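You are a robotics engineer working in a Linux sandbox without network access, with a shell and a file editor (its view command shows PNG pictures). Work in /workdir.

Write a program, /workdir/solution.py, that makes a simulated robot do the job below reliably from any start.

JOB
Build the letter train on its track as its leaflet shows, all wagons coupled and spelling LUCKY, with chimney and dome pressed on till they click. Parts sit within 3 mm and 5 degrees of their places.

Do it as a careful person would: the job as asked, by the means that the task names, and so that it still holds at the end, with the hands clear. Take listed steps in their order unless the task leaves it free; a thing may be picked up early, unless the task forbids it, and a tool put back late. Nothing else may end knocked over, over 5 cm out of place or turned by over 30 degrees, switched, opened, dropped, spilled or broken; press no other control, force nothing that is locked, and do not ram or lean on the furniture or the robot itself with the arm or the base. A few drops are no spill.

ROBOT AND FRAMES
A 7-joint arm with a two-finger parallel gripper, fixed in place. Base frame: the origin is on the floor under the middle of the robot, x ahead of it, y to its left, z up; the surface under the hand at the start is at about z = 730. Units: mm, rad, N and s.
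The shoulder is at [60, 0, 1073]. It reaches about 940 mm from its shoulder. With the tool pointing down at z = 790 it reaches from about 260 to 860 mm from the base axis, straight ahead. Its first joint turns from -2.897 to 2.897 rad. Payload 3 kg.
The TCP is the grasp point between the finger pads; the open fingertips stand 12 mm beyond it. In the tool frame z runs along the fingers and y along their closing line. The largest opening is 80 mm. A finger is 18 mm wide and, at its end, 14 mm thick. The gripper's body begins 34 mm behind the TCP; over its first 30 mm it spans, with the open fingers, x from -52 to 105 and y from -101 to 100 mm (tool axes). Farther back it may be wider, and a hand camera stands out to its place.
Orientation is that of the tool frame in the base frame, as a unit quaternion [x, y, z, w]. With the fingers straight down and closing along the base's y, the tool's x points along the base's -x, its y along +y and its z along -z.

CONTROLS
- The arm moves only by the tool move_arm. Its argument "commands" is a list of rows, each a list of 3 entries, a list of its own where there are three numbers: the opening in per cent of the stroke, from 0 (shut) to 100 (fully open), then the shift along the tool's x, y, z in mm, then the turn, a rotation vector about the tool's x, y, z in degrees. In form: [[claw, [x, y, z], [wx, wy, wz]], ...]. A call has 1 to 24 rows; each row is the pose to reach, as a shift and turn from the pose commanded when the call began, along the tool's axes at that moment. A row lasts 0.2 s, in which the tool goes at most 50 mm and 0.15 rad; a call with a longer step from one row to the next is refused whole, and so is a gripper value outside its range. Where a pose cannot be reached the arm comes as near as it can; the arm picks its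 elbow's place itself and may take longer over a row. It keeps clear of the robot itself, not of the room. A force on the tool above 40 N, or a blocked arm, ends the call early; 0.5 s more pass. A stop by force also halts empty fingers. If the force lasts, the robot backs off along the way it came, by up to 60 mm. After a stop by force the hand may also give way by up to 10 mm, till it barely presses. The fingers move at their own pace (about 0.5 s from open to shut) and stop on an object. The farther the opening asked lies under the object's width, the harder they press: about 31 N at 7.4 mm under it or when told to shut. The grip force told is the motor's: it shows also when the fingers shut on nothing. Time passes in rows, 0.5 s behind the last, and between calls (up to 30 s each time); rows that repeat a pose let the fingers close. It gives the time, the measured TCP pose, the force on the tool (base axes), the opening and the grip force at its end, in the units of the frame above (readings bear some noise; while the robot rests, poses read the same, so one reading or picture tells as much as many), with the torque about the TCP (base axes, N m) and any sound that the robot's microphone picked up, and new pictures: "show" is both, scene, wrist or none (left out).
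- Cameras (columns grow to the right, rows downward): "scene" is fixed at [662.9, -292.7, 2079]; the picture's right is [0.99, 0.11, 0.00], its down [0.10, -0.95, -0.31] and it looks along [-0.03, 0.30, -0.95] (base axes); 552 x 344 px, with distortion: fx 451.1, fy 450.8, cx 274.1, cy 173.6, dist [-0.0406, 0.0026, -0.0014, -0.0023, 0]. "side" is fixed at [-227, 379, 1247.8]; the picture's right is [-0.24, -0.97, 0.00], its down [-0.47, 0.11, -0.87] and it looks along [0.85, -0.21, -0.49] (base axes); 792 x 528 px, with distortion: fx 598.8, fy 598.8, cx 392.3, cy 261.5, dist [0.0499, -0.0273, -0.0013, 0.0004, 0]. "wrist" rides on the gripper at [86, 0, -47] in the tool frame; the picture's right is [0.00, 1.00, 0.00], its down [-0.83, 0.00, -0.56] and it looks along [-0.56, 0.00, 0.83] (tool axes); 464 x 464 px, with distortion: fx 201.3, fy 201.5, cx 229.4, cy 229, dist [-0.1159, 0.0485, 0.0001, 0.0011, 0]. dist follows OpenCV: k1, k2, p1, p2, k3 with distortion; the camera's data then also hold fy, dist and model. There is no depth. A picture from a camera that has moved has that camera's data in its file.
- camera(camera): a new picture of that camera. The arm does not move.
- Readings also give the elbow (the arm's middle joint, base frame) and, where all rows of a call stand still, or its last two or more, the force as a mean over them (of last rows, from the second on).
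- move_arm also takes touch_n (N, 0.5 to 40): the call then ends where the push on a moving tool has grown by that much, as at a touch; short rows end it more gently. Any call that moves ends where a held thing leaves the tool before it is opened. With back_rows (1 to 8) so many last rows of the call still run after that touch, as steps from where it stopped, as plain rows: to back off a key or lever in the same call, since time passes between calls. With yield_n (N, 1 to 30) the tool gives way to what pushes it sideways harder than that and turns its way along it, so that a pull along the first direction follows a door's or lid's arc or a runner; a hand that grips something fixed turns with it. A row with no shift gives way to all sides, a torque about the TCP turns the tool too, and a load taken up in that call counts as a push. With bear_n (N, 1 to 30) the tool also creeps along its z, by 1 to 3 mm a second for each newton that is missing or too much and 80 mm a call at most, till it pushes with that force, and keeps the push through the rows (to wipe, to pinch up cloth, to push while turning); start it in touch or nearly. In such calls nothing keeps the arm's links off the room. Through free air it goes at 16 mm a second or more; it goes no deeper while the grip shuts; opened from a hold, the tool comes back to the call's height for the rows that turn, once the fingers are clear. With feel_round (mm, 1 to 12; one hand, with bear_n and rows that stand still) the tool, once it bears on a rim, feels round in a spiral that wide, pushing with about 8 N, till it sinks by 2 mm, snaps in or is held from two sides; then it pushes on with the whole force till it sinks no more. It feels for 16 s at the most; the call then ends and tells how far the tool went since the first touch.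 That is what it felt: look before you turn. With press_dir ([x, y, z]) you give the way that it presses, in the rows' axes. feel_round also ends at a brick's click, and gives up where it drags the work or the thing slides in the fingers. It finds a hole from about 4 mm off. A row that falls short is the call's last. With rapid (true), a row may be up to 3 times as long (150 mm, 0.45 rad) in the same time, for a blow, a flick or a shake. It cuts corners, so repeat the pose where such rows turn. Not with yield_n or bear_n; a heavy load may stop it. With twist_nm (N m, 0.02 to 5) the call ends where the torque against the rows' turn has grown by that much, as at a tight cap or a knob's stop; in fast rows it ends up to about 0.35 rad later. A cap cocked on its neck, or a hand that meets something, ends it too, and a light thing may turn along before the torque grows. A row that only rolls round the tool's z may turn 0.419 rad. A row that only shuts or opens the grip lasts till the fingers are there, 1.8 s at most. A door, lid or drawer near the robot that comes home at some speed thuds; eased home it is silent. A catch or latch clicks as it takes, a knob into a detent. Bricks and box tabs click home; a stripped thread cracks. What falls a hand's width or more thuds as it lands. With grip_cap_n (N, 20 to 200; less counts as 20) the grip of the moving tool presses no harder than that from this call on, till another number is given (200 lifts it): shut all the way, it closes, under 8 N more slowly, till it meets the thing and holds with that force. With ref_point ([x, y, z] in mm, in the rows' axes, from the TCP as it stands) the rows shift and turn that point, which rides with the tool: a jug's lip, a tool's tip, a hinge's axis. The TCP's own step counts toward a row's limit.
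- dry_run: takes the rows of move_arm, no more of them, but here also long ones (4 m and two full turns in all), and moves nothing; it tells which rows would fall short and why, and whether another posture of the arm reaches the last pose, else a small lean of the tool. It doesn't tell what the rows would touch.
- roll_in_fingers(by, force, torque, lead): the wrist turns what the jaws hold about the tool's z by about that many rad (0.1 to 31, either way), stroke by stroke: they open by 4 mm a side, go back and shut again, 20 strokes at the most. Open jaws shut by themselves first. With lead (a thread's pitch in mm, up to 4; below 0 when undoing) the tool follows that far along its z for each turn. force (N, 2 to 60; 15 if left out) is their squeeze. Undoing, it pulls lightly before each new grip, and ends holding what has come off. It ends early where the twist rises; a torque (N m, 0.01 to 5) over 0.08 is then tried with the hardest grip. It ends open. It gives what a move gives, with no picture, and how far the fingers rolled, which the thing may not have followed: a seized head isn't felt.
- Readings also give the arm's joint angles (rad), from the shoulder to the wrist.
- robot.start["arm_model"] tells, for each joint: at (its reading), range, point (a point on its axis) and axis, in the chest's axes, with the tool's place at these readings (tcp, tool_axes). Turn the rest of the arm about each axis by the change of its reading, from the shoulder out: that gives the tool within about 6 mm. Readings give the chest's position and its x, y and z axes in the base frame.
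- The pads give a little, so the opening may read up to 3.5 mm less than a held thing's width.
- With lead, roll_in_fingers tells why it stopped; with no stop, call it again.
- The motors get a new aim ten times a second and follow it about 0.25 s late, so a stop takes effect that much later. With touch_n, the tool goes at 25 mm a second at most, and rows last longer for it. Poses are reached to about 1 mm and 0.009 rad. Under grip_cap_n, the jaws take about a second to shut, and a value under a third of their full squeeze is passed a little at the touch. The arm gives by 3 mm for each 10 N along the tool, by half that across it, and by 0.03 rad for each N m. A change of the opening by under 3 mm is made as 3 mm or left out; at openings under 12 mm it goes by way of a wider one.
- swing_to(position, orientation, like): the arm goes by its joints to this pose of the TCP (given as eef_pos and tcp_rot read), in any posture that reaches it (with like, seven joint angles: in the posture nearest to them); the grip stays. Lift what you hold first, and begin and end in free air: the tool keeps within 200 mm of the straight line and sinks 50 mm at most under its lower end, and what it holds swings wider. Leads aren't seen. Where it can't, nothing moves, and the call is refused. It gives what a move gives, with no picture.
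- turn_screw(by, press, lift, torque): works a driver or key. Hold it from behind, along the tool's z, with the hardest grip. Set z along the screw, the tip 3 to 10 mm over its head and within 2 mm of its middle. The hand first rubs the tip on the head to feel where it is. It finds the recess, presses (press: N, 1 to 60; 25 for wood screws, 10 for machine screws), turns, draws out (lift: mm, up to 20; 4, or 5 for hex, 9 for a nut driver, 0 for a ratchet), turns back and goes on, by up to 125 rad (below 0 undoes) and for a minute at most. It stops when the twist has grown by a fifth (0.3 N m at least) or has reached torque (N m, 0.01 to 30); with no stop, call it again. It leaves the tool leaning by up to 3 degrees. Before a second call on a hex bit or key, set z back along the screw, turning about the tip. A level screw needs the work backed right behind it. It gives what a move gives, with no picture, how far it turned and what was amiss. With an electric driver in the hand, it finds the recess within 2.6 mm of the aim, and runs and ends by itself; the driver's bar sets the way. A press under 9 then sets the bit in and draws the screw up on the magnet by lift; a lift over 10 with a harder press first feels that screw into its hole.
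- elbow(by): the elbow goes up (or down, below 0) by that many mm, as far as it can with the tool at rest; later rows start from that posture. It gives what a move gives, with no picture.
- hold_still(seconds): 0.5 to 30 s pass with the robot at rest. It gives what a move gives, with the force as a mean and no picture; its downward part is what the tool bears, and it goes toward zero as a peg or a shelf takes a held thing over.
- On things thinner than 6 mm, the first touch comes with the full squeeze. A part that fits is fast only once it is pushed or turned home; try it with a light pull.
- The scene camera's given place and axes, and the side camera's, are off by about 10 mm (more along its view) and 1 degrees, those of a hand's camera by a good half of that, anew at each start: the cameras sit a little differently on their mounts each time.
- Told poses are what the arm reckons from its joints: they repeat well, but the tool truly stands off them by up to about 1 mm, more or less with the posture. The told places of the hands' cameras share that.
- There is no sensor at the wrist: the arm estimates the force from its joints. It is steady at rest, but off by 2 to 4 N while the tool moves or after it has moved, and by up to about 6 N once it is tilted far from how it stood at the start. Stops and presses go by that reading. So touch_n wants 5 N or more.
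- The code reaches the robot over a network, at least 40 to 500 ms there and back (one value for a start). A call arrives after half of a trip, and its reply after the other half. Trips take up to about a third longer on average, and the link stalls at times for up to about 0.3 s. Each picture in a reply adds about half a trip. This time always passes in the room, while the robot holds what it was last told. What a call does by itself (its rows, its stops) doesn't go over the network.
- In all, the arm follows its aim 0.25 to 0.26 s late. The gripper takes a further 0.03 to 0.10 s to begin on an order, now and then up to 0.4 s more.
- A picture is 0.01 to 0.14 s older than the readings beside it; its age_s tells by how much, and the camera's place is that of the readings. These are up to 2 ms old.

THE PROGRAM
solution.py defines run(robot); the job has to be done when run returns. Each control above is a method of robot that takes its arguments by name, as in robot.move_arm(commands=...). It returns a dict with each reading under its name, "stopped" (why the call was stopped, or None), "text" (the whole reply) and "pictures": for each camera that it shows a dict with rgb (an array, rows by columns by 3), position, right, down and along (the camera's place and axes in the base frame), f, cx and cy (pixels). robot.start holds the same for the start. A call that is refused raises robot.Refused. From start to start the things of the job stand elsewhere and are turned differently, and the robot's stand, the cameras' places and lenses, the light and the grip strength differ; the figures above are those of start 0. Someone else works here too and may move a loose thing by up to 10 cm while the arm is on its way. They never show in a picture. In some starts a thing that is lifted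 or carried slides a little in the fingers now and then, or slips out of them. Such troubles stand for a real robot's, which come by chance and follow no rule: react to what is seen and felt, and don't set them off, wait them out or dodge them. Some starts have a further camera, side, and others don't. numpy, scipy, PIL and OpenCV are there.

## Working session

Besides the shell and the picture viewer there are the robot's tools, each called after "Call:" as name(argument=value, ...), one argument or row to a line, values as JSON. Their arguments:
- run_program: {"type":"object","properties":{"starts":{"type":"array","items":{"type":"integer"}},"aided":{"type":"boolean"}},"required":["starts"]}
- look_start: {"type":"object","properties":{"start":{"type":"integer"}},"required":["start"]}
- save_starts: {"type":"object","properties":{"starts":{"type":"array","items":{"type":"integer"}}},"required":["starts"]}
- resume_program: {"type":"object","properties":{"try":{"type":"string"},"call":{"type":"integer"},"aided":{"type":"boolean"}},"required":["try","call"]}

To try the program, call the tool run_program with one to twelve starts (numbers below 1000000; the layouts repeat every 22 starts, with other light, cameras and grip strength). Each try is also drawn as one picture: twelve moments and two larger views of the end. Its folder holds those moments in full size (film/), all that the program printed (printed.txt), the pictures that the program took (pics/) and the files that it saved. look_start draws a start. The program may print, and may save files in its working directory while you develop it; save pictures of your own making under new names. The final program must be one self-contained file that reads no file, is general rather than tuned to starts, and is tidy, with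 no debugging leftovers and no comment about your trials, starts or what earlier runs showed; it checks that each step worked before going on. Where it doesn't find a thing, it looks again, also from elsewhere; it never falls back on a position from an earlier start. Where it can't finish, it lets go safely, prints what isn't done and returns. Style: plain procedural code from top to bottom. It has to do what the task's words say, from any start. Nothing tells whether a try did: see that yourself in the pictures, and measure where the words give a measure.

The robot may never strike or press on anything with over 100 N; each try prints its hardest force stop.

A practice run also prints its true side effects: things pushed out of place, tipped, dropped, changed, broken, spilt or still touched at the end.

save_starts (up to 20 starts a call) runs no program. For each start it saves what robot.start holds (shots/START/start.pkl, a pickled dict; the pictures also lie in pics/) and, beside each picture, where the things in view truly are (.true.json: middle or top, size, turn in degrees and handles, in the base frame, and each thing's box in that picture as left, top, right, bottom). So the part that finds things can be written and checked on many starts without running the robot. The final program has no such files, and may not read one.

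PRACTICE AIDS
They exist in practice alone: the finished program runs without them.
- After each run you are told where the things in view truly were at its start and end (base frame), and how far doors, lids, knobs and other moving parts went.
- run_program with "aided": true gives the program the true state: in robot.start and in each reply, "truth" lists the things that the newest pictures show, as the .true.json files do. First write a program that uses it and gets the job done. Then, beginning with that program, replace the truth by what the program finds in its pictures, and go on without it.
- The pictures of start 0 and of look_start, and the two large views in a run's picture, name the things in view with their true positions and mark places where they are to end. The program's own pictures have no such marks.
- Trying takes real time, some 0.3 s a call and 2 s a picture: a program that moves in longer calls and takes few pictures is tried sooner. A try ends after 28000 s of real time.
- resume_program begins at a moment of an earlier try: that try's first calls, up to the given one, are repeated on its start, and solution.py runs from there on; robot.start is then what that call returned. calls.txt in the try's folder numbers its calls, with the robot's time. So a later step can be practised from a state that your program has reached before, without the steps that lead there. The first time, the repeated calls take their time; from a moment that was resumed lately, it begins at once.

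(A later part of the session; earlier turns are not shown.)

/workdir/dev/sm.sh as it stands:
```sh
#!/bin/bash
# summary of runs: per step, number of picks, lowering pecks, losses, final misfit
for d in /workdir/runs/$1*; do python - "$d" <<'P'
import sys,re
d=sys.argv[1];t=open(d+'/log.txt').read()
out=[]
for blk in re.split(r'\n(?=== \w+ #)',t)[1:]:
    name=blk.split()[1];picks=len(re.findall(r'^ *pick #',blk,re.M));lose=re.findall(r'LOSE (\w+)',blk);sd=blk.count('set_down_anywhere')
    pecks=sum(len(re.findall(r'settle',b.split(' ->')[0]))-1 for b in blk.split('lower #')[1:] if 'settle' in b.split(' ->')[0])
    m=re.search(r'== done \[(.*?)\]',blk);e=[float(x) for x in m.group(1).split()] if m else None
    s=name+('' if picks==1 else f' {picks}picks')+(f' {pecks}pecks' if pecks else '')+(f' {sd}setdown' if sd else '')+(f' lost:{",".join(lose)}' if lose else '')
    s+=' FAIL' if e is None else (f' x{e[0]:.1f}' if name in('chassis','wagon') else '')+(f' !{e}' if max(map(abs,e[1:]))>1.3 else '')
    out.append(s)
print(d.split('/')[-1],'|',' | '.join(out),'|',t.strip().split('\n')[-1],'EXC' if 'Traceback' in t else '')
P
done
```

```bash
cd /workdir && cat dev/st.py; cat dev/z_dev.py | head -120; dev/sm.sh 029 2>/dev/null | cut -c1-400 | head -30
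```

```text
from common import *
import glob
def load(run,call=10**9):
    d='/workdir/runs/'+run;s=int(run.split('start')[1])%22
    c=pickle.load(open(d+'/cell.pkl','rb'));sh=[x for x in pickle.load(open(d+'/shots.pkl','rb')) if x['call']<=call][-1]
    st=pickle.load(open(f'/workdir/shots/{s}/start.pkl','rb'))
    cell=Bag(things=[Bag(name=n,model=M[n],pose=p,seated=False,last_seen=None,doubtful=False,latched=False,seat=None) for n,p in sh['things']],held=None,table=TABLE,arm=make_arm(st),hand=make_hand(),bench=c['bench'],shunned=[],models=M,clicked=False,lens=c['lens'],mount=sh['mount'],white=c['white'],opening=80);note(cell,st)
    cell.tool=sh['tool'];cell.joints=solve_joints(cell.arm,cell.tool[None])[0][0]
    tr=cell.things[0]
    W=named(cell,'wagon');on=[w for w in W if w.pose is not None and abs(apply(inverse(tr.pose),w.pose[:3,3])[1])<5]
    on.sort(key=lambda w:apply(inverse(tr.pose),w.pose[:3,3])[0]);P=[w.pose for w in on]+[w.pose for w in W if not any(w is o for o in on)]
    steps=list_steps(cell)
    for w,p in zip(steps[1:6],P): w.pose=p
    for p in steps:
        p.seated=p.pose is not None and (p.seat.base.seat is None or p.seat.base.seated) and gap(p.pose,home_of(p))[0]<6
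    return cell,steps


# ================================================================ development logging
import time as _time, pickle as _pickle, traceback as _tb
_LOG = open('log.txt', 'w', buffering=1); _D = Bag(depth=0, pics=0, calls=0, cell=None, shots=[], t0=_time.time())
np.set_printoptions(suppress=True, linewidth=200, precision=2)
def _log(*a): print('  ' * _D.depth + ' '.join(str(x) for x in a), file=_LOG)
def _fit(f): return 'None' if f is None else f'm{f.merit:.0f} p{f.paint:.2f} s{f.shown:.2f} e{f.edges:.2f}'
def _d(a, b):
    u = untwist(inverse(a) @ b); return f'{u[:3].round(2)} {np.degrees(u[3:]).round(1)}'
class _Robot:
    def __init__(s, r): s.r = r; s.start = r.start; s.Refused = r.Refused
    def __getattr__(s, name):
        def call(**k):
            _D.calls += 1; r = getattr(s.r, name)(**k)
            if name == 'camera': _D.pics += 1; return r
            extra = [l for l in r['text'].split('\n') if l and not l.startswith(('t:','eef_pos','tcp_rot','contact_force','ft_torque','width','finger_force','joint','elbow','chest','mean force','stopped','joints allow','stops so far','truth'))]
            f = np.array(r['contact_force'])
            if r['stopped'] or extra or 'touch_n' in k or name != 'move_arm' or length(f) > 6:
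                _log(f"#{_D.calls} t{r['t']:.0f} {name} z{r['eef_pos'][2]} F{f} w{r['width']}", (r['stopped'] or '')[:60], ' | '.join(extra)[:200])
            return r
        return call
def _save(cell):
    _pickle.dump(dict(things=[(t.name, t.pose) for t in cell.things], mount=cell.mount, white=cell.white, bench=cell.bench, lens=cell.lens), open('cell.pkl', 'wb'))
def _wrap(name, before=None, after=None, indent=True):
    f = globals()[name]
    def g(*a, **k):
        memo = before(*a, **k) if before else None
        _D.depth += indent
        try: r = f(*a, **k)
        finally: _D.depth -= indent
        if after: after(r, memo, *a, **k)
        return r
    globals()[name] = g
def _shot(r, m, cell):
    _D.shots.append(dict(n=_D.pics, call=_D.calls, told=r.told, width=r.width, mount=cell.mount, tool=cell.tool, held=cell.held and cell.held.name,
        things=[(getattr(t, 'name', None), t.pose) for t in cell.things]))
_wrap('take_view', None, _shot, 0)
_wrap('refit', lambda c, t, *a: t.pose, lambda r, m, c, t, v, *a: None if _D.quiet else _log('refit', t.name, f'pic{_D.pics}x{len(v)}', _fit(r), '' if r is None else _d(m, r.pose)), 0)
_D.quiet = False
_wrap('take_stock', lambda *a: setattr(_D, 'quiet', True), lambda *a: setattr(_D, 'quiet', False), 0)
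_wrap('lose', lambda t: _log('LOSE', t.name), None, 0)
_wrap('search', None, lambda r, m, c, t, *a: _log('search', t.name, _fit(r), '' if r is None else (apply(r.pose, t.model.middle).round(), r.pose[2, :3].round(2))), 0)
_wrap('examine', lambda c, p, *a: _log('examine', p.name, f'#{_D.calls}') or p.pose, lambda r, m, c, p, *a: _log(' ->', bool(r), *((middle_of(p).round(1), 'up', p.pose[2, :3].round(2), _d(m, p.pose)) if r else ())))
_lean = lambda t: int(np.degrees(np.arccos(np.clip(-t[2, 2], -1, 1))))
_wrap('plan_move', lambda *a: _time.time(), lambda r, m, c, p, *a: _log('plan', p.name, None if r is None else f'cost {r.cost:.1f} y{r.grip.poses[0,:3,1].round()} z{r.grip.poses[0,:3,2].round(2)} at{r.grip.poses[0,:3,3].round(1)} w{r.grip.widths[0]:.1f} o{r.pick.openings:.0f} tw{r.pick.twists:.0f} lean {_lean(r.pick.tools)} q{r.pick.joints} places {len(r.places)}', f'{_time.time()-m:.1f}s'), 0)
_wrap('choose_place', None, lambda r, m, c, p, plan, g, *a: _log('place', None if r is None else f'{r.base.name} {r.offset[:3,3].round()} up{r.offset[2,:3].round(1)} lean {_lean(r.base.pose@r.offset@g.poses[0])} q{r.joints}'), 0)
_wrap('grasp', lambda c, p, *a: _log('pick', f'#{_D.calls}'), lambda r, m, c, p, plan: _log(' ->', r, 'width', c.width, 'for', plan.grip.widths[0].round(1)))
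_wrap('see_in_hand', lambda c, v: c.in_hand, lambda r, m, c, v: _log('in hand', r, _d(inverse(m), inverse(c.in_hand))))
_wrap('lower_onto', lambda c, p: _log('lower', f'#{_D.calls}'), lambda r, m, c, p: _log(' ->', r, _d(aim_at(p), c.held.pose) if c.held else 'empty'))
_wrap('settle', lambda *a: _D.calls, lambda r, m, c, g, p, w, *a: _log(f'settle {_D.calls-m}', (apply(c.tool, p) - apply(g, p)).round(2), gap(c.tool, g)[1].round(2)), 0)
_wrap('travel', None, lambda r, m, c, g, q: None if r and np.abs(c.joints - q).max() < .8 else _log('travel', r, np.round(gap(c.tool, g), 1), 'q', q, 'now', c.joints), 0)
_wrap('fit_part', lambda c, p: _log(f"== {p.name} #{_D.calls} t{c.reply['t']:.0f} real {_time.time()-_D.t0:.0f}"), lambda r, m, c, p: (_log('== done ' + _d(p.seat.base.pose @ p.seat.offset, p.pose) if r else '== FAILED'), _truth(c, 0)))
_wrap('follow_vehicle', lambda c, v, w: (v.pose, _time.time()), lambda r, m, c, v, w: _log(f'rolled {v.name} by {(inverse(m[0]) @ v.pose)[0, 3]:.1f} to {roll_of(v):.1f} {_time.time()-m[1]:.1f}s'), 0)
_wrap('draw_up', lambda c: (c.held, c.held.pose), lambda r, m, c: m[0].pose is not None and _log('drawn', *[(inverse(home_of(m[0])) @ p)[0, 3].round(1) for p in (m[1], m[0].pose)]), 0)
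_NAMES = {'display track':'track','engine chassis':'chassis','engine boiler':'boiler','engine cab':'cab','cab roof':'roof','train wagon':'wagon','red letter':'L','orange letter':'U','yellow letter':'C','green letter':'K','purple letter':'Y','engine chimney':'chimney'}
def _truth(c, full):
    if 'truth' not in _D.robot.start: return
    T = []
    for cam in ('scene', 'side') if full else ('scene',):
        try: t = _D.robot.r.camera(camera=cam)['truth']; _D.calls += 1
        except Exception: continue
        T += [x for x in (t['things'] if isinstance(t, dict) else t) if x['centre'] not in [y['centre'] for y in T]]
    tr = named(c, 'track')[0]; pose = tr.pose.copy(); out = []
    for t in T:
        if t['name'] == 'display track': e = apply(inverse(pose), t['centre']) - tr.model.middle * Z; pose = pose @ frame(e * (1, 1, 0)); out.append(f'track est {-e[:2].round(1)}')
    for p in parts_of(c):
        if p.seated and (full or vehicle_of(p) is p):
            home = pose @ inverse(tr.pose) @ home_of(p); near = [t for t in T if _NAMES.get(t['name']) == p.name and length(t['centre'] - apply(home, p.model.middle)) < 30]
            if near:
                e = apply(inverse(home), near[0]['centre']) - p.model.middle
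                out.append(f"{p.name} {e.round(1)} t{near[0]['tilt']}" if full else f'{e[0]:.1f}({roll_of(p):.1f})')
    _log('TRUE' if full else 'true', ' | '.join(out))
_wrap('survey', None, lambda r, m, c: (_log('mount', _d(np.eye(4), c.mount), 'white', c.white, [(t.name, _d(c.bench, t.pose)) for t in c.things[:4] if t.pose is not None]), r and _save(c)))
for _n in ('press_home', 'set_down_anywhere', 'look_for', 'let_go', 'put_aside', 'review', 'move_track', 'push_track', 'drag_end', 'find_track', 'true_up'):
    _wrap(_n, (lambda n: lambda *a: _log(n, f'#{_D.calls}'))(_n), lambda r, *a: r is not None and _log(' ->', r))
_wrap('blockers', None, lambda r, *a: _log('blockers', [t.name for t in r]), 0)
_wrap('needed_shift', None, lambda r, *a: _log('needed shift', r), 0)
_wrap('find_track', lambda c, t: t.pose, lambda r, m, c, t: _log('track moved', _d(m, t.pose), 'at', _d(c.bench, t.pose)), 0)
_wrap('push_track', lambda c, t, s: _log('shift', s), None, 0)
_wrap('drag_end', lambda c, t, e, b: _log('drag', e, round(b, 1)), None, 0)
_wrap('review', None, lambda r, m, c, t, steps: (_log('REVIEW', ' | '.join(f'{p.name} {"" if p.seated else "NO "}' + ('' if p.pose is None or p.seat.base.pose is None else str(untwist(inverse(p.seat.base.pose @ p.seat.offset) @ p.pose)[:3].round(1))) for p in steps)), _truth(c, 0)), 0)
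_wrap('set_up', None, lambda r, *a: setattr(_D, 'cell', r), 0)
_run = run
def run(robot):
    _D.robot = _Robot(robot)
    try: _run(_D.robot); _truth(_D.cell, 1)
    except Exception:
        _log(_tb.format_exc()); print(_tb.format_exc()[-400:])
    _pickle.dump(_D.shots, open('shots.pkl', 'wb'))
    _log(f"END t{_D.cell.reply['t']:.0f} real {_time.time()-_D.t0:.0f} cpu {_time.process_time():.0f} rss {__import__('resource').getrusage(0).ru_maxrss>>10}")

def _restore(robot, folder, call):
    st = _pickle.load(open(folder + '/cell.pkl', 'rb')); sh = [x for x in _pickle.load(open(folder + '/shots.pkl', 'rb')) if x['call'] <= call + 1][-1]
    if 'wrist' not in robot.start['pictures']: robot.start['pictures'] = robot.camera(camera='wrist')['pictures']
    cell = set_up(robot); cell.mount, cell.white, cell.bench = sh['mount'], st['white'], st['bench']; cell.opening = 80
    for t, (n, p) in zip(cell.things, sh['things']): t.pose = p
    return cell
029_start250 | chassis 1pecks x1.2 | wagon 3picks 7pecks 1setdown FAIL | wagon x-0.7 | wagon 13picks 1pecks 4setdown lost:wagon,chimney FAIL | wagon 7pecks FAIL | wagon 2picks 1pecks x-1.0 | wagon 3picks x0.0 | wagon 7picks 15pecks x-0.9 | wagon 8picks lost:wagon,U,chimney x2.9 | boiler 0picks lost:boiler,boiler,Y,boiler,U,boiler,U,boiler,Y,boiler,boiler,boiler,dome,boiler,boiler,boiler,boiler,U,b
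029_start253 | chassis x0.0 | wagon 2picks lost:wagon x0.1 | wagon 2picks lost:wagon x-0.2 | wagon x0.0 | wagon x-0.1 | wagon 4picks 1setdown x0.7 | boiler | cab | roof ![0.12, -0.04, 1.34] | chimney 2picks | dome | L | U | C | K | Y 2picks | END t2007 real 2485 cpu 284 rss 361 
029_start255 | chassis x-0.3 | wagon x-0.8 | wagon x-1.1 | wagon x-1.5 | wagon x-0.8 | wagon 2picks x0.1 | boiler | cab | roof | chimney | dome | L | U | C lost:C FAIL | C 0picks FAIL | C 0picks FAIL | C 0picks FAIL | END t1917 real 2341 cpu 303 rss 367 
029_start258 | chassis x0.4 | wagon x-1.0 | wagon x-1.1 | wagon x-0.3 | wagon x-1.6 | wagon x0.4 | boiler | cab | roof | chimney | dome | L 2picks | U | C | K | Y | END t1643 real 1997 cpu 205 rss 370 
029_start260 | chassis x0.5 | wagon x1.4 | wagon x-0.1 | wagon 2picks lost:wagon,wagon x-0.3 | wagon x-0.1 | wagon x-0.2 | boiler 2picks 1pecks | cab | roof | chimney | dome 3picks | L | U 2picks lost:U | C | K | Y | END t1643 real 2217 cpu 262 rss 361 
029_start262 | chassis x0.1 | wagon x0.3 | wagon 2picks lost:wagon x-1.3 | wagon x-0.1 | wagon x0.1 | wagon x0.3 | boiler | cab | roof | chimney | dome 0picks FAIL | dome 3picks | L | U | C | K | Y 2picks | END t1625 real 2257 cpu 298 rss 369 
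029_start263 | chassis x-0.0 | wagon x-0.2 | wagon x-0.1 | wagon 1pecks x0.5 | wagon x0.1 | wagon 2picks x0.5 | boiler | cab | roof | chimney | dome 2picks | L | U | C 7pecks FAIL | C | K 2picks | Y | END t1614 real 2186 cpu 243 rss 369 
029_start275 | chassis x-0.0 | wagon 2pecks x-0.1 | wagon x-0.6 | wagon x-1.1 | wagon x0.2 | wagon 3picks 1setdown x0.0 | boiler | cab | roof | chimney 2picks | dome | L | U | C | K | Y 3picks | END t1817 real 2402 cpu 286 rss 361 
029_start297 | chassis x-1.1 | wagon x-0.7 | wagon x0.3 | wagon 5picks lost:wagon,wagon x-0.6 | wagon x0.1 | wagon 4picks 1setdown lost:wagon x-0.1 | boiler | cab | roof | chimney 2picks | dome | L | U | C | K | Y 2picks | END t2132 real 2646 cpu 299 rss 361 
029_start319 | chassis x-0.5 | wagon x-0.1 | wagon x-0.6 | wagon x0.5 | wagon x-0.1 | wagon 3picks 1setdown x0.0 | boiler | cab | roof | chimney 2picks | dome | L | U | C lost:C | K | Y 2picks | END t1749 real 2302 cpu 261 rss 361 
```

```bash
cd /workdir && awk '/^== C/{f=1} f' runs/029_start255/log.txt | cut -c1-220 | head -60
```

```text
== C #641 t1247 real 1663
  examine C #641
    refit C pic189x3 m284 p0.98 s0.91 e0.62 [ 0.45 -0.06  0.34] [0.  0.  0.2]
   -> True [949.2  93.3 761.6] up [0.   0.01 1.  ] [ 0.45 -0.06  0.34] [0.  0.  0.2]
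  plan C cost 9.7 y[1. 0. 0.] z[ 0.    0.71 -0.71] at[ 0.   0.7 46. ] w38.0 o47 tw0 lean 45 q[ 0.1   1.49  0.04  0.66  0.29  0.21 -3.54] places 297 4.3s
  pick #648
    travel True [0.7 0.4] q [ 0.1   1.49  0.04  0.66  0.29  0.21 -3.54] now [-0.25  1.35  0.52  0.99 -0.93  0.16 -2.81]
    refit C pic190x1 m189 p1.00 s0.52 e0.86 [-0.04  0.27  1.34] [-0.1  0.3 -0.5]
    settle 1 [-0.31  0.36  0.49] 0.3
    #654 t1280 move_arm z787.8 F[ 0.7  0.1 -0.2] w47.2  
   -> True width 37.8 for 38.0
    refit C pic191x1 m238 p0.99 s0.51 e0.88 [-0.11 -0.3   0.02] [-0.5 -0.6 -0.2]
  in hand True [-0.09  0.62 -0.06] [0.6 0.5 0.3]
  place wagon [-0. -0. 28.] up[-0. -0.  1.] lean 45 q[ 0.66  0.86 -0.    1.54  1.86  0.12  1.17]
  lower #657
    #658 t1286 move_arm z872.2 F[ 0.9 -1.1 -0.6] w0.0 stopped in row 12: the held thing left the tool; the command 
    LOSE C
    travel False [281.2  70.6] q [ 0.66  0.86 -0.    1.54  1.86  0.12  1.17] now [-0.24  0.89  0.41  1.67 -0.81 -0.08 -1.9 ]
   -> False empty
  look_for #658
    search C m379 p0.99 s0.92 e0.72 (array([872., 253., 739.]), array([-0.01,  1.  , -0.04]))
   -> True
  examine C #665
    refit C pic197x3 m286 p0.82 s1.12 e0.61 [-0.18 -0.36  0.01] [ 0.  -0.2  0.3]
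   -> True [872.5 253.1 738.8] up [ 0.    1.   -0.04] [-0.18 -0.36  0.01] [ 0.  -0.2  0.3]
  plan C None 1.2s
  plan C None 1.1s
  blockers []
  examine C #672
    refit C pic200x3 m309 p0.86 s1.04 e0.68 [ 0.04 -0.76  0.09] [ 0.1 -0.  -0.3]
   -> True [872.5 253.1 738. ] up [-0.01  1.   -0.04] [ 0.04 -0.76  0.09] [ 0.1 -0.  -0.3]
  plan C None 0.7s
  plan C None 0.7s
  blockers []
  examine C #680
    travel True [0.7 0.2] q [ 0.14  1.15  0.03  0.96  1.01  0.91 -1.76] now [-0.24  1.29  0.77  1.02  0.14  0.72 -1.47]
    refit C pic203x3 m368 p1.00 s1.14 e0.64 [-0.18  0.61 -0.28] [-0.2 -0.1  0.2]
   -> True [872.8 253.1 738.7] up [-0.    1.   -0.04] [-0.17  0.65 -0.29] [-0.2 -0.1  0.2]
  plan C None 0.8s
  plan C None 0.8s
  blockers []
  examine C #687
    refit C pic206x3 m301 p0.85 s1.04 e0.66 [ 0.05 -0.46  0.39] [ 0.4  0.1 -0.2]
   -> True [872.4 253.3 738.1] up [-0.01  1.   -0.05] [ 0.06 -0.49  0.43] [ 0.4  0.1 -0.2]
  plan C None 0.8s
  plan C None 0.8s
  blockers []
== FAILED
review #695
  find_track #695
   -> True
  track moved [-0.43 -0.05 -0.04] [0. 0. 0.] at [-136.63   -7.1     0.26] [0.2 0.1 0.8]
  rolled chassis by 0.6 to 0.0 2.3s
  refit chassis pic218x8 m86 p0.44 s0.14 e0.54 [-0.69  0.1   0.54] [ 1.8  1.6 -0.5]
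  rolled wagon by 0.6 to -0.2 1.2s
  refit wagon pic218x8 m184 p0.77 s0.31 e0.65 [-0.32  0.21 -0.07] [ 0.7  0.3 -0.3]
  rolled wagon by 0.6 to 0.6 1.3s
  refit wagon pic218x8 m222 p0.74 s0.33 e0.72 [-0.4  -0.17  0.07] [ 0.1  0.1 -0.3]
  rolled wagon by 3.3 to -0.6 0.7s
  refit wagon pic218x8 m399 p0.84 s0.74 e0.79 [-0.13 -0.42 -0.02] [-0.6  0.1  0.5]
```

```bash
cd /workdir && awk '/^== dome/{f=1} f' runs/029_start262/log.txt | cut -c1-220 | head -50; echo ......; awk '/^== C/{f=1} f' runs/029_start263/log.txt | cut -c1-200 | head -90
```

```text
== dome #427 t858 real 1335
  examine dome #427
    refit dome pic134x3 m72 p0.76 s0.77 e0.88 [-0.52 -0.37  0.72] [-6.   4.5 -6.2]
   -> True [505.8 378.1 740.6] up [-0.48  0.13 -0.87] [-0.52 -0.37  0.72] [-6.   4.5 -6.2]
  plan dome None 0.9s
  plan dome None 0.6s
  blockers []
  examine dome #434
    refit dome pic137x3 m71 p0.81 s0.80 e0.84 [-0.14 -0.17  0.  ] [0.1 0.1 0.5]
   -> True [505.7 378.3 740.6] up [-0.48  0.13 -0.87] [-0.14 -0.17  0.  ] [0.1 0.1 0.5]
  plan dome None 0.6s
  plan dome None 0.9s
  blockers []
  examine dome #441
    refit dome pic140x3 m67 p0.79 s0.77 e0.81 [0.25 0.09 0.08] [-0.1 -0.2 -4.3]
   -> True [505.8 378.2 740.5] up [-0.49  0.1  -0.87] [0.25 0.09 0.08] [-0.1 -0.2 -4.3]
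  plan dome None 1.0s
  plan dome None 0.7s
  blockers []
  examine dome #448
    refit dome pic143x3 m64 p0.82 s0.79 e0.77 [-0.07 -0.18  0.11] [-0.2 -0.  -3.5]
   -> True [505.7 378.3 740.4] up [-0.5   0.07 -0.86] [-0.07 -0.18  0.11] [-0.2 -0.  -3.5]
  plan dome None 0.6s
  plan dome None 0.6s
  blockers []
== FAILED
review #455
  find_track #455
   -> True
  track moved [-0.14 -0.36  0.39] [-0.   0.   0.1] at [-10.     3.37   1.  ] [-0.1 -0.  -0.2]
  rolled chassis by -0.8 to -0.0 9.9s
  refit chassis pic155x8 m113 p0.66 s0.15 e0.55 [ 0.15 -0.02 -0.08] [-0.6 -0.3 -0.2]
  rolled wagon by -0.8 to -0.6 0.7s
  refit wagon pic155x8 m470 p0.89 s0.82 e0.83 [ 0.15 -0.18 -0.31] [-0.2 -0.   0.2]
  rolled wagon by 0.5 to -0.6 0.7s
  refit wagon pic155x8 m435 p0.87 s0.72 e0.87 [-0.02 -0.2  -0.29] [-0.1  0.   0.6]
  rolled wagon by -0.0 to 0.0 0.7s
  refit wagon pic155x8 m495 p0.87 s0.82 e0.86 [-0.07  0.16 -0.31] [-0.1 -0.1 -0.2]
  rolled wagon by 0.6 to 0.2 0.7s
  refit wagon pic155x8 m445 p0.92 s0.79 e0.82 [ 0.12  0.1  -0.33] [-0.1 -0.3 -0.4]
  rolled wagon by 0.0 to 0.3 0.6s
  refit wagon pic155x8 m411 p0.87 s0.75 e0.80 [ 0.25  0.04 -0.34] [ 0.2 -0.3 -0.2]
  refit boiler pic155x8 m89 p0.91 s0.18 e0.61 [0.28 0.41 0.11] [0.4 0.2 0.1]
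  refit cab pic155x8 m69 p0.94 s0.06 e0.69 [-0.1   0.15 -0.21] [ 0.1 -0.2  0.2]
  refit roof pic155x8 m79 p0.09 s0.50 e0.65 [-0.03  0.32  0.38] [-0.   0.1  0.4]
REVIEW chassis [ 0.1  0.1 -0. ] | wagon [-0.5 -0.1 -0.3] | wagon [-0.6 -0.2 -0.3] | wagon [-0.1  0.2 -0.3] | wagon [ 0.3  0.1 -0.4] | wagon [ 0.5  0.5 -0.4] | boiler [0.3 0.1 0.2] | cab [-0.2  0.1 -0.2] | roof [0.1 0.2 0
== dome #480 t969 real 1466
  examine dome #480
    refit dome pic158x3 m73 p0.80 s0.77 e0.88 [-0.28  0.09 -0.25] [-0.   0.3  3.7]
   -> True [505.7 378.2 740.7] up [-0.49  0.1  -0.87] [-0.28  0.09 -0.25] [-0.   0.3  3.7]
......
== C #570 t1117 real 1559
  examine C #570
    refit C pic169x3 m321 p0.99 s0.96 e0.68 [-0.2   0.11 -0.05] [-0.  -0.1  0.2]
   -> True [741.9  98.  768.4] up [ 0. -0.  1.] [-0.2   0.11 -0.05] [-0.  -0.1  0.2]
  plan C cost 2.1 y[0. 1. 0.] z[ 0.  0. -1.] at[ 0.   0.  50.3] w13.7 o23 tw0 lean 0 q[ 0.14  0.79 -0.    1.62 -0.01  0.73  0.93] places 1 2.1s
  pick #576
    refit C pic170x1 m275 p1.00 s0.72 e0.81 [ 0.19 -0.24  1.15] [ 0.   0.2 -0. ]
    settle 2 [0.3  0.06 0.25] 0.73
    #582 t1140 move_arm z798.5 F[-0.1  1.5  0.8] w23.2  
   -> True width 13.3 for 13.7
    refit C pic171x1 m201 p0.99 s0.57 e0.79 [-0.46  0.39 -0.39] [ 0.2  0.3 -0. ]
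  in hand True [-0.23 -0.17 -0.39] [ 0.2 -0.3 -0. ]
  place wagon [ 0.  0. 28.] up[0. 0. 1.] lean 0 q[ 0.62  0.79 -0.    1.54 -0.    0.82  1.47]
  lower #585
      refit C pic172x1 m92 p0.85 s0.55 e0.37 [-0.49  0.41 -0.55] [ 0. -0.  0.]
    in hand True [-1.78 -0.16 -3.04] [-0.3  0.9 -0.2]
      refit C pic173x1 m204 p0.92 s0.55 e0.83 [-0.05 -0.07 -0.02] [-0.1  0.1 -0. ]
    in hand True [ 0.   -0.02 -0.02] [-0.1 -0.1 -0. ]
    refit track pic173x1 m1925 p0.64 s0.43 e0.99 [-0.    0.03  0.56] [-0.  0.  0.]
    refit wagon pic173x1 m260 p0.73 s0.44 e0.85 [-0.32 -0.14  0.65] [-0.  -0.5 -0.2]
    settle 3 [-0.09  0.06 -0.14] 0.12
    #593 t1157 move_arm z831.4 F[-0.7 -1.3  7.3] w12.9  
      refit C pic174x1 m206 p0.96 s0.54 e0.84 [ 0.14 -0.53  0.15] [-0.1 -0.  -0. ]
    in hand True [0.12 0.41 0.17] [-0.1  0.1 -0. ]
    refit track pic174x1 m1897 p0.64 s0.42 e0.96 [-0.04 -0.32  0.59] [-0.  0. -0.]
    refit wagon pic174x1 m247 p0.75 s0.42 e0.83 [ 0.34 -0.79  0.28] [ 0.  -0.6  0.1]
    settle 1 [-0.17 -0.21  0.44] 0.35
    #597 t1163 move_arm z831.5 F[-0.5 -0.5  5.7] w12.9  
      refit C pic175x1 m212 p0.93 s0.55 e0.87 [ 0.15 -0.45  0.21] [-0.2  0.1  0. ]
    in hand True [ 0.08 -0.14  0.06] [-0.1 -0.1  0. ]
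    refit track pic175x1 m1892 p0.64 s0.43 e0.97 [-0.   -0.24  0.54] [-0. -0. -0.]
    refit wagon pic175x1 m271 p0.75 s0.41 e0.91 [ 0.67  0.2  -0.01] [-0.   1.  -0.1]
    settle 2 [ 0.21 -0.07  0.61] 0.19
    #602 t1171 move_arm z831.6 F[-1.6 -1.4  6.8] w12.9  
      refit C pic176x1 m204 p0.96 s0.54 e0.83 [ 0.05 -0.24  0.08] [-0.1  0.1 -0.1]
    in hand True [-0.1  -0.14 -0.13] [ 0.1 -0.  -0.1]
    refit track pic176x1 m1923 p0.65 s0.43 e0.97 [-0.03 -0.14  0.52] [-0.  0. -0.]
    refit wagon pic176x1 m251 p0.78 s0.43 e0.83 [-0.93 -0.11  0.06] [-0.1 -0.4  0.1]
    settle 1 [-0.02  0.06 -0.09] 0.33
    #606 t1176 move_arm z841.3 F[-0.1  2.2  2.5] w12.9 stopped in row 5: the force on the tool changed by as much a 
      refit C pic177x1 m201 p0.93 s0.55 e0.82 [ 0.15 -0.09  0.12] [-0.2 -0.1  0. ]
    in hand True [-0.05 -0.21  0.05] [-0.1  0.2  0.1]
    refit track pic177x1 m1975 p0.66 s0.43 e0.97 [-0.  -0.1  0.4] [-0.  0. -0.]
    refit wagon pic177x1 m299 p0.77 s0.48 e0.93 [ 0.18  0.08 -0.08] [-0.1  0.2  0. ]
    settle 1 [ 0.18 -0.19  0.34] 0.5
    #610 t1182 move_arm z831.5 F[-1.8  0.3  7.7] w12.9  
      refit C pic178x1 m208 p0.96 s0.54 e0.84 [ 0.05 -0.38  0.05] [-0.2 -0.   0.1]
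    in hand True [-0.02  0.31 -0.07] [ 0.  -0.1  0.1]
    refit track pic178x1 m1879 p0.64 s0.42 e0.98 [-0.   -0.13  0.25] [-0.  0. -0.]
    refit wagon pic178x1 m276 p0.79 s0.44 e0.89 [ 0.23  0.59 -0.18] [-0.   0.3  0. ]
    settle 2 [ 0.23 -0.16 -0.45] 0.28
    #615 t1189 move_arm z831.5 F[ 0.5 -1.   3.9] w12.9  
      refit C pic179x1 m206 p0.96 s0.54 e0.84 [ 0.28 -0.35  0.22] [-0.1 -0.2  0.1]
    in hand True [ 0.08 -0.    0.18] [ 0.   0.2 -0. ]
    refit track pic179x1 m1924 p0.65 s0.43 e0.98 [ 0.02 -0.03  0.56] [-0. -0. -0.]
    refit wagon pic179x1 m278 p0.77 s0.44 e0.89 [ 0.56 -1.08  0.11] [ 0.2 -0.  -0.1]
    settle 2 [ 0.1  -0.27  0.41] 0.18
    #620 t1196 move_arm z841.4 F[1.2 1.3 1.3] w12.9 stopped in row 6: the force on the tool changed by as much a 
      refit C pic180x1 m207 p0.96 s0.54 e0.84 [ 0.19 -0.32  0.17] [-0.2 -0.1  0.1]
    in hand True [-0.02 -0.08 -0.06] [-0.1 -0.1  0. ]
    refit track pic180x1 m1945 p0.66 s0.43 e0.97 [-0.05 -0.15  0.62] [-0.  0. -0.]
    refit wagon pic180x1 m246 p0.72 s0.42 e0.84 [ 0.13 -0.1   0.12] [ 0.  -0.2 -0.1]
    #627 t1206 move_arm z844.2 F[-1.6 -0.5  8. ] w12.9  
    settle 5 [0.12 0.04 1.72] 0.38
    #628 t1207 move_arm z844.2 F[-0.5 -0.1  3.7] w12.9 stopped in row 4: the force on the tool changed by as much a 
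   -> False [ 2.28 -1.33 19.51] [-0.2  0.2  0.2]
    refit C pic181x1 m196 p0.95 s0.55 e0.78 [-0.21 -0.25 -0.72] [-0.1 -1.2 -0. ]
  in hand True [-1.45  0.02 -0.86] [ 0.1  1.1 -0.1]
  place letter board [140.  51.  17.] up[0. 0. 1.] lean 1 q[0.06 0.94 0.   1.32 0.03 0.9  0.83]
  lower #630
      refit C pic182x1 m150 p0.94 s0.56 e0.57 [-1.1  -0.1  -0.85] [-0.1  0.8  0.5]
    in hand True [ 1.7  -0.16 -2.46] [-0.1 -0.8  0.2]
      refit C pic183x1 m224 p0.98 s0.58 e0.86 [-0.01 -0.25  0.1 ] [-0.1  0.3  0.1]
    in hand True [0.26 0.17 0.1 ] [-0.1 -0.3  0.1]
    refit letter board pic183x1 m3900 p0.83 s0.67 e0.69 [-0.    0.05  0.73] [-0. -0.  0.]
    settle 5 [-0.08 -0.53 -0.04] 0.25
    #640 t1226 move_arm z805.1 F[-1.7 -0.4  4.4] w12.9  
   -> True [-0.18 -0.15  1.46] [-0.2  0.   0. ]
  let_go #640
== FAILED
review #642
  find_track #642
   -> True
  track moved [ 0.22 -0.01  0.42] [-0.1  0.   0. ] at [ 7.23 -4.03 -0.32] [-0.1 -0.1  0.3]
  rolled chassis by 0.0 to 0.6 3.1s
  refit chassis pic195x8 m114 p0.59 s0.17 e0.52 [ 0.14 -0.25 -0.71] [-1.8 -0.   0.1]
  rolled wagon by 0.0 to 0.9 1.3s
  refit wagon pic195x8 m222 p0.74 s0.40 e0.65 [-0.2   0.1  -0.29] [ 0.  0. -0.]
  rolled wagon by 0.0 to 0.7 1.3s
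  refit wagon pic195x8 m233 p0.76 s0.40 e0.66 [ 0.19 -0.39 -0.06] [ 0.3  0.1 -0.9]
```

```bash
cd /workdir && awk '/^== dome #480/{f=1} f' runs/029_start262/log.txt | cut -c1-200 | head -22; cat src/h_track.py
```

```text
== dome #480 t969 real 1466
  examine dome #480
    refit dome pic158x3 m73 p0.80 s0.77 e0.88 [-0.28  0.09 -0.25] [-0.   0.3  3.7]
   -> True [505.7 378.2 740.7] up [-0.49  0.1  -0.87] [-0.28  0.09 -0.25] [-0.   0.3  3.7]
  plan dome cost 22.6 y[0. 1. 0.] z[-0.5   0.    0.87] at[10.3  0.   1.7] w16.8 o26 tw0 lean 14 q[ 0.67  0.65  0.02  2.08  0.63  0.39 -0.46] places 241 5.2s
  plan dome cost 22.2 y[0. 1. 0.] z[-0.5   0.    0.87] at[10.3  0.   1.7] w16.8 o26 tw0 lean 14 q[ 0.67  0.65  0.02  2.08  0.63  0.39 -0.46] places 241 6.4s
  blockers []
  pick #487
    refit dome pic159x1 m77 p0.93 s0.93 e0.83 [0.17 0.01 0.16] [ 0.6 -0.1 -0. ]
    settle 1 [ 0.12  0.12 -0.3 ] 0.31
    #493 t1015 move_arm z751.5 F[-0.1  0.1  1.9] w26.3  
   -> True width 15.5 for 16.8
    refit dome pic160x1 m31 p0.92 s0.59 e0.68 [-0.16  0.39  0.23] [-0.4  1.  -0.1]
  in hand True [ 0.09 -0.38 -0.1 ] [ 0.4 -1.  -0.1]
  place engine board [-145.  -80.   31.] up[ 0.9  0.  -0.5] lean 30 q[ 1.49  0.41 -0.02  2.43 -0.9   0.66 -0.49]
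  lower #496
      refit dome pic161x1 m34 p0.88 s0.60 e0.80 [ 0.01  0.32 -0.2 ] [-0.1 -0.2 -0.1]
    in hand True [-0.01  0.07  0.26] [-0.3  1.2  0.1]
      refit dome pic162x1 m34 p0.90 s0.60 e0.80 [-0.07  0.22 -0.27] [-0.2  0.4 -0.1]
    in hand True [0.14 0.1  0.1 ] [ 0.  -0.5 -0.1]
    refit engine board pic162x1 m2750 p0.94 s0.47 e0.80 [-0.26 -0.84  0.  ] [-0.   0.   0.1]
    settle 5 [-0.09  0.17  0.17] 0.01
# ---------------------------------------------------------------- moving the track

# Faces to push on: the middle of the top edge, the way of the push, the height of the floor, the opening.
TRACK_FACES = (((-235.3, 0, 44.9), -X, DECK + 8, 28), ((271.8, 0, DECK), -X, 4, 56),
               ((-248.4, 0, 44.9), X, DECK + 4, 28), ((257, 0, 32.7), X, DECK, 28), ((-271.8, 0, DECK), X, 4, 56))
# The buffer and the end stop, at the height to which the fingertips go down to pinch them.
TRACK_HANDLES = np.array([(-241.9, 0, DECK + 6), (262.8, 0, DECK + 1.5)])


def find_track(cell, track):
    """Finds the track anew, about where it is thought to be. False if the pictures don't bear it out."""
    views = [view for x in (-220, 220) for view in inspect(cell, apply(track.pose, (x, 0, DECK)), 190, 2)]
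    others = [thing for thing in placed(cell, track) if not thing.seated]
    guesses = level_poses(levelled(track.pose), np.arange(-120, 121, 15), np.arange(-60, 61, 15), np.arange(-12, 13, 4))
    poses = track.pose, find_flat(track.model, views, guesses, others)[0]
    fits = []
    for pose in poses:
        pose = refine(track.model, pose, views, others, LEVEL, (10, 8, 6, 4, 3, 2, 2))
        fits.append((edge_support(track.model, pose, views, others), pose))
    (_, share), pose = max(fits, key=lambda fit: fit[0])
    if share > .3:
        shift_track(cell, track, pose)
    return share > .3


def plan_push(cell, track, shift):
    """The best stroke of the fingertips' sides that pushes the track lengthwise, or None.

    The fingers are spread to keep it straight, and shut where the hand has to stand askew to find room.
    """
    way, along = unit(shift), track.pose[:3, :3] @ unit(shift)
    across, options = np.cross(Z, way), []
    maps = [map_heights(cell, 3, without) for without in ([], [track], [track] + riders_of(cell, track))]
    lean, tilt, spin = grid(np.arange(-45, 46, 7.5), np.arange(-30, 31, 10), np.arange(0, 360, 30)).T
    askew = (tilt != 0) | (spin % 180 != 0)
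    rotations = turn(way, tilt) @ turn(across, lean) @ np.c_[way, -across, -Z] @ turn(Z, spin)
    costs = np.abs(lean) / 15 + (lean > 0) + np.abs(tilt) / 10 + 2 * askew + 2 * (spin % 90 != 0)
    for (edge, face_way, floor, spread), number in product(TRACK_FACES, np.argsort(costs)):
        if face_way @ way < .9:
            continue
        opening = 0 if askew[number] else spread
        points = hand_points(cell, opening)
        fingers = points[:2 * len(cell.hand.finger)] @ rotations[number].T
        height = floor + 2.5 - fingers[:, 2].min()
        tips = fingers[fingers[:, 2] + height < edge[2] + 3]
        place = np.array(edge) * (1, 1, 0) + Z * height - way * ((tips @ way).max() + 6) - across * (tips @ across).mean()
        start = track.pose @ frame(place, rotations[number])
        for share in (1, .5):
            tools = shifted(start, np.r_[0, 7, np.linspace(7, share * length(shift) + 6, 6)][:, None] * along)
            if all(headroom(heights, poses, points).min() > 1.5 for heights, poses in zip(maps, np.split(tools, (1, 2)))):
                options.append(Bag(tools=tools[[0, -1]], opening=opening, cost=costs[number] + 8 * (1 - share)))
    if options:
        joints, strain = solve_joints(cell.arm, np.vstack([option.tools for option in options]))
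        totals = [option.cost for option in options] + np.maximum(strain[::2], strain[1::2])
        best = totals.argmin()
        return Bag(joints=joints[2 * best], **vars(options[best])) if np.isfinite(totals[best]) else None


def push_track(cell, track, shift):
    """Pushes the track, and finds it again. False if that couldn't be done."""
    push, along = plan_push(cell, track, shift), track.pose[:3, :3] @ unit(shift)
    if push is None or not travel(cell, shifted(push.tools[0], Z * 30), push.joints):
        return False
    start, end = push.tools
    set_opening(cell, push.opening)
    settle(cell, shifted(start, Z * 18), 0 * Z, .7)
    if glide(cell, start, 3, touch_n=7):
        glide(cell, shifted(start, 10 * along), 1)
        glide(cell, end, 3, touch_n=16)
        shift_track(cell, track, shifted(track.pose, along * max((cell.tool - start)[:3, 3] @ along - 7, 0)))
        glide(cell, shifted(cell.tool, -7 * along), 3)
    glide(cell, shifted(cell.tool, Z * 40), 8)
    return find_track(cell, track)


def plan_drag(cell, track, end, by):
    """How the fingers pinch the buffer or the end stop to swing that end of the track sideways, or None."""
    handle, pivot = TRACK_HANDLES[end], frame(TRACK_HANDLES[1 - end])
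    degrees = np.degrees(by / (handle[0] - pivot[0, 3])) * np.linspace(0, 1, 2 + int(abs(by) / 2))
    poses = track.pose @ pivot @ frame(rotation=turn(Z, degrees)) @ inverse(pivot)
    y, lean, spin = grid(np.arange(-20, 21, 10), np.arange(-45, 46, 2.5), (90, 270)).T
    tips = handle + np.c_[0 * y, y, 9 * np.abs(np.sin(np.radians(lean)))]
    grips = frame(tips, turn(X, lean) @ turn(Y, 180) @ turn(Z, spin)) @ frame(-12 * Z)
    heights, costs = map_heights(cell, 4, [track]), np.abs(lean) / 10 + np.abs(y) / 40
    for pose in poses[[-1, 0]]:
        joints, strain = solve_joints(cell.arm, pose @ grips)
        costs = costs + np.where(hand_room(cell, heights, pose @ grips, 26 + 0 * y) > 3, strain, np.inf)
    if np.isfinite(costs.min()):
        return Bag(tools=poses @ grips[costs.argmin()], joints=joints[costs.argmin()], result=poses[-1])


def drag_end(cell, track, end, by):
    """Drags one end of the empty track sideways, and finds the track again. False if that couldn't be done."""
    drag = plan_drag(cell, track, end, by)
    if drag is None or not travel(cell, shifted(drag.tools[0], Z * 35), drag.joints):
        return False
    set_opening(cell, 26)
    settle(cell, shifted(drag.tools[0], Z * 22), 0 * Z, .7)
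    if glide(cell, drag.tools[0], 3, touch_n=7):
        set_opening(cell, 0)
        if cell.width > 8 and follow(cell, drag.tools, touch_n=16):
            track.pose = drag.result
        set_opening(cell, 26)
    glide(cell, shifted(cell.tool, Z * 40), 8)
    return find_track(cell, track)


def needed_shift(cell, track):
    """The least shift of the track, in its own frame, that brings the whole train well within the arm's reach."""
    shifts = grid(np.arange(-240, 241, 10), np.arange(-40, 41, 5), [0])
    poses = track.pose @ frame(shifts)
    ends = apply(poses, [(-200, 0, 0), (212, 0, 0)])
    beyond = np.maximum(length((ends - cell.arm.shoulder)[..., :2]) - 800, 0)
    costs = beyond.sum(1) + np.abs(shifts) @ (.1, .6, 0) + 25 * (shifts != 0).sum(1)
    furniture = map_heights(cell, 10, [track] + parts_of(cell))
    costs[(headroom(furniture, poses, track.model.probes.points) < -5) & shifts.any(1)] = np.inf
    return shifts[costs.argmin()]


def in_the_way(cell, track, shift):
    """The loose parts that the track would meet."""
    low, high = track.model.low + np.minimum(shift, 0) - 10, track.model.high + np.maximum(shift, 0) + 10
    loose = [part for part in parts_of(cell) if part.pose is not None and not part.seated]
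    outlines = [apply(inverse(track.pose) @ part.pose, part.model.probes.points) for part in loose]
    return [part for part, points in zip(loose, outlines) if ((points > low) & (points < high))[:, :2].all(1).any()]


def move_track(cell, track, goal):
    """Brings the track to about that pose, after clearing its way. With a train on it, it is only moved lengthwise."""
    for _ in range(8):
        misses = (apply(inverse(track.pose) @ goal, TRACK_HANDLES) - TRACK_HANDLES) * (1, not riders_of(cell, track), 0)
        end = np.abs(misses[:, 1]).argmax()
        if abs(misses[end, 0]) < 12 and abs(misses[end, 1]) < 7:
            return
        for part in in_the_way(cell, track, misses[end]):
            put_aside(cell, part)
        if abs(misses[end, 0]) < 12:
            done = drag_end(cell, track, end, misses[end, 1])
        else:
            done = push_track(cell, track, misses[end] * X)
        if not done and not find_track(cell, track):
            return
```

```bash
cd /workdir && grep -c "plan .* None" runs/02[0-9]_*/log.txt | grep -v ":0" | tr '\n' ' '; echo; sed -n 656,660p runs/029_start255/calls.txt | cut -c1-300; python dev/pv.py /workdir/runs/029_start255 195 196 197 -o; python dev/pv.py /workdir/runs/029_start262 132 133 134 -o >/dev/null; cat dev/pv.py | head -30
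```

```text
runs/022_start33/log.txt:23 runs/022_start40/log.txt:2 runs/023_start111/log.txt:16 runs/023_start121/log.txt:1 runs/024_start118/log.txt:8 runs/024_start122/log.txt:8 runs/026_start143/log.txt:1 runs/028_start231/log.txt:31 runs/029_start250/log.txt:7 runs/029_start253/log.txt:1 runs/029_start255/log.txt:35 runs/029_start262/log.txt:8 runs/029_start275/log.txt:1 runs/029_start297/log.txt:1 runs/029_start319/log.txt:1 
656 1282.3 s move_arm
657 1282.4 s camera
658 1286.1 s move_arm
659 1287.3 s move_arm
660 1292.0 s move_arm
# usage: pv.py RUNDIR n1 n2 ... [-o overlay] [-z zoom crop] [-l labels] [-t NAME crop round that thing] -> /tmp/v.png
from common import *
rd=sys.argv[1]; ns=[int(a) for a in sys.argv[2:] if a.isdigit()]
rd=rd if os.path.isdir(rd) else glob.glob(f'/workdir/runs/{rd}')[0]
ims=[];A=sys.argv
for n in ns:
    cell,(v,)=run_views(rd,[n]);k=3 if '-z' in A or '-t' in A else 1
    im=cv2.resize(v.raw[...,::-1],None,fx=k,fy=k,interpolation=cv2.INTER_CUBIC)
    if '-o' in A:
        T=placed(cell)
        for t in T:
            idx,_=visible_edges(v,t.model,t.pose,[o for o in T if o is not t])
            for p in project(v,apply(inverse(v.pose)@t.pose,t.model.edges.points[idx])): cv2.circle(im,tuple(((p+.5)*k-.5).round().astype(int).tolist()),0 if k==1 else 1,(255,255,0),-1)
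    lab=cv2.resize(COL[v.labels],None,fx=k,fy=k,interpolation=cv2.INTER_NEAREST)
    for x in [im]+[lab]*('-l' in A):
        if '-t' in A:
            t=named(cell,A[A.index('-t')+1])[0];c=project(v,apply(inverse(v.pose),middle_of(t)));a,b=np.clip(c-70,0,324).astype(int)*3;x=x[b:b+420,a:a+420]
        elif k==3: x=x[165*3:375*3,125*3:335*3]
        x=x.copy();cv2.putText(x,str(n),(5,20),0,.7,(255,255,255),2);ims.append(x)
c=min(len(ims),2 if '-z' in A or ('-l' in A and '-t' not in A) else 3)
while len(ims)%c: ims.append(ims[0]*0)
cv2.imwrite('/tmp/v.png',np.vstack([np.hstack(ims[i:i+c]) for i in range(0,len(ims),c)]))
```

View /tmp/v.png

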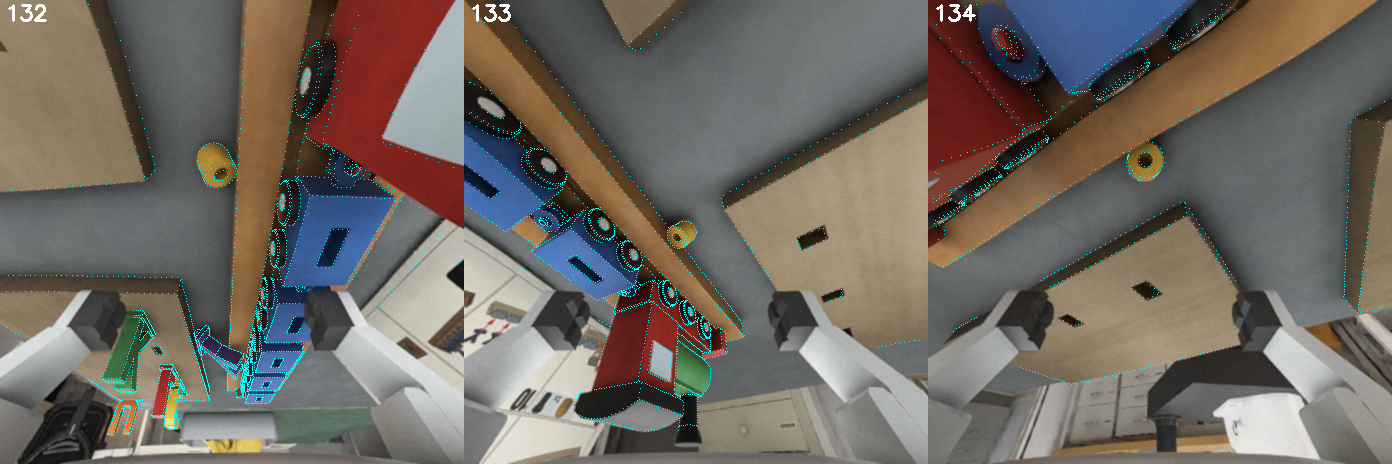

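```bash
cd /workdir && python dev/pv.py /workdir/runs/029_start255 195 196 197 -o && cp /tmp/v.png /tmp/v2.png
```

```text
(no output)
```

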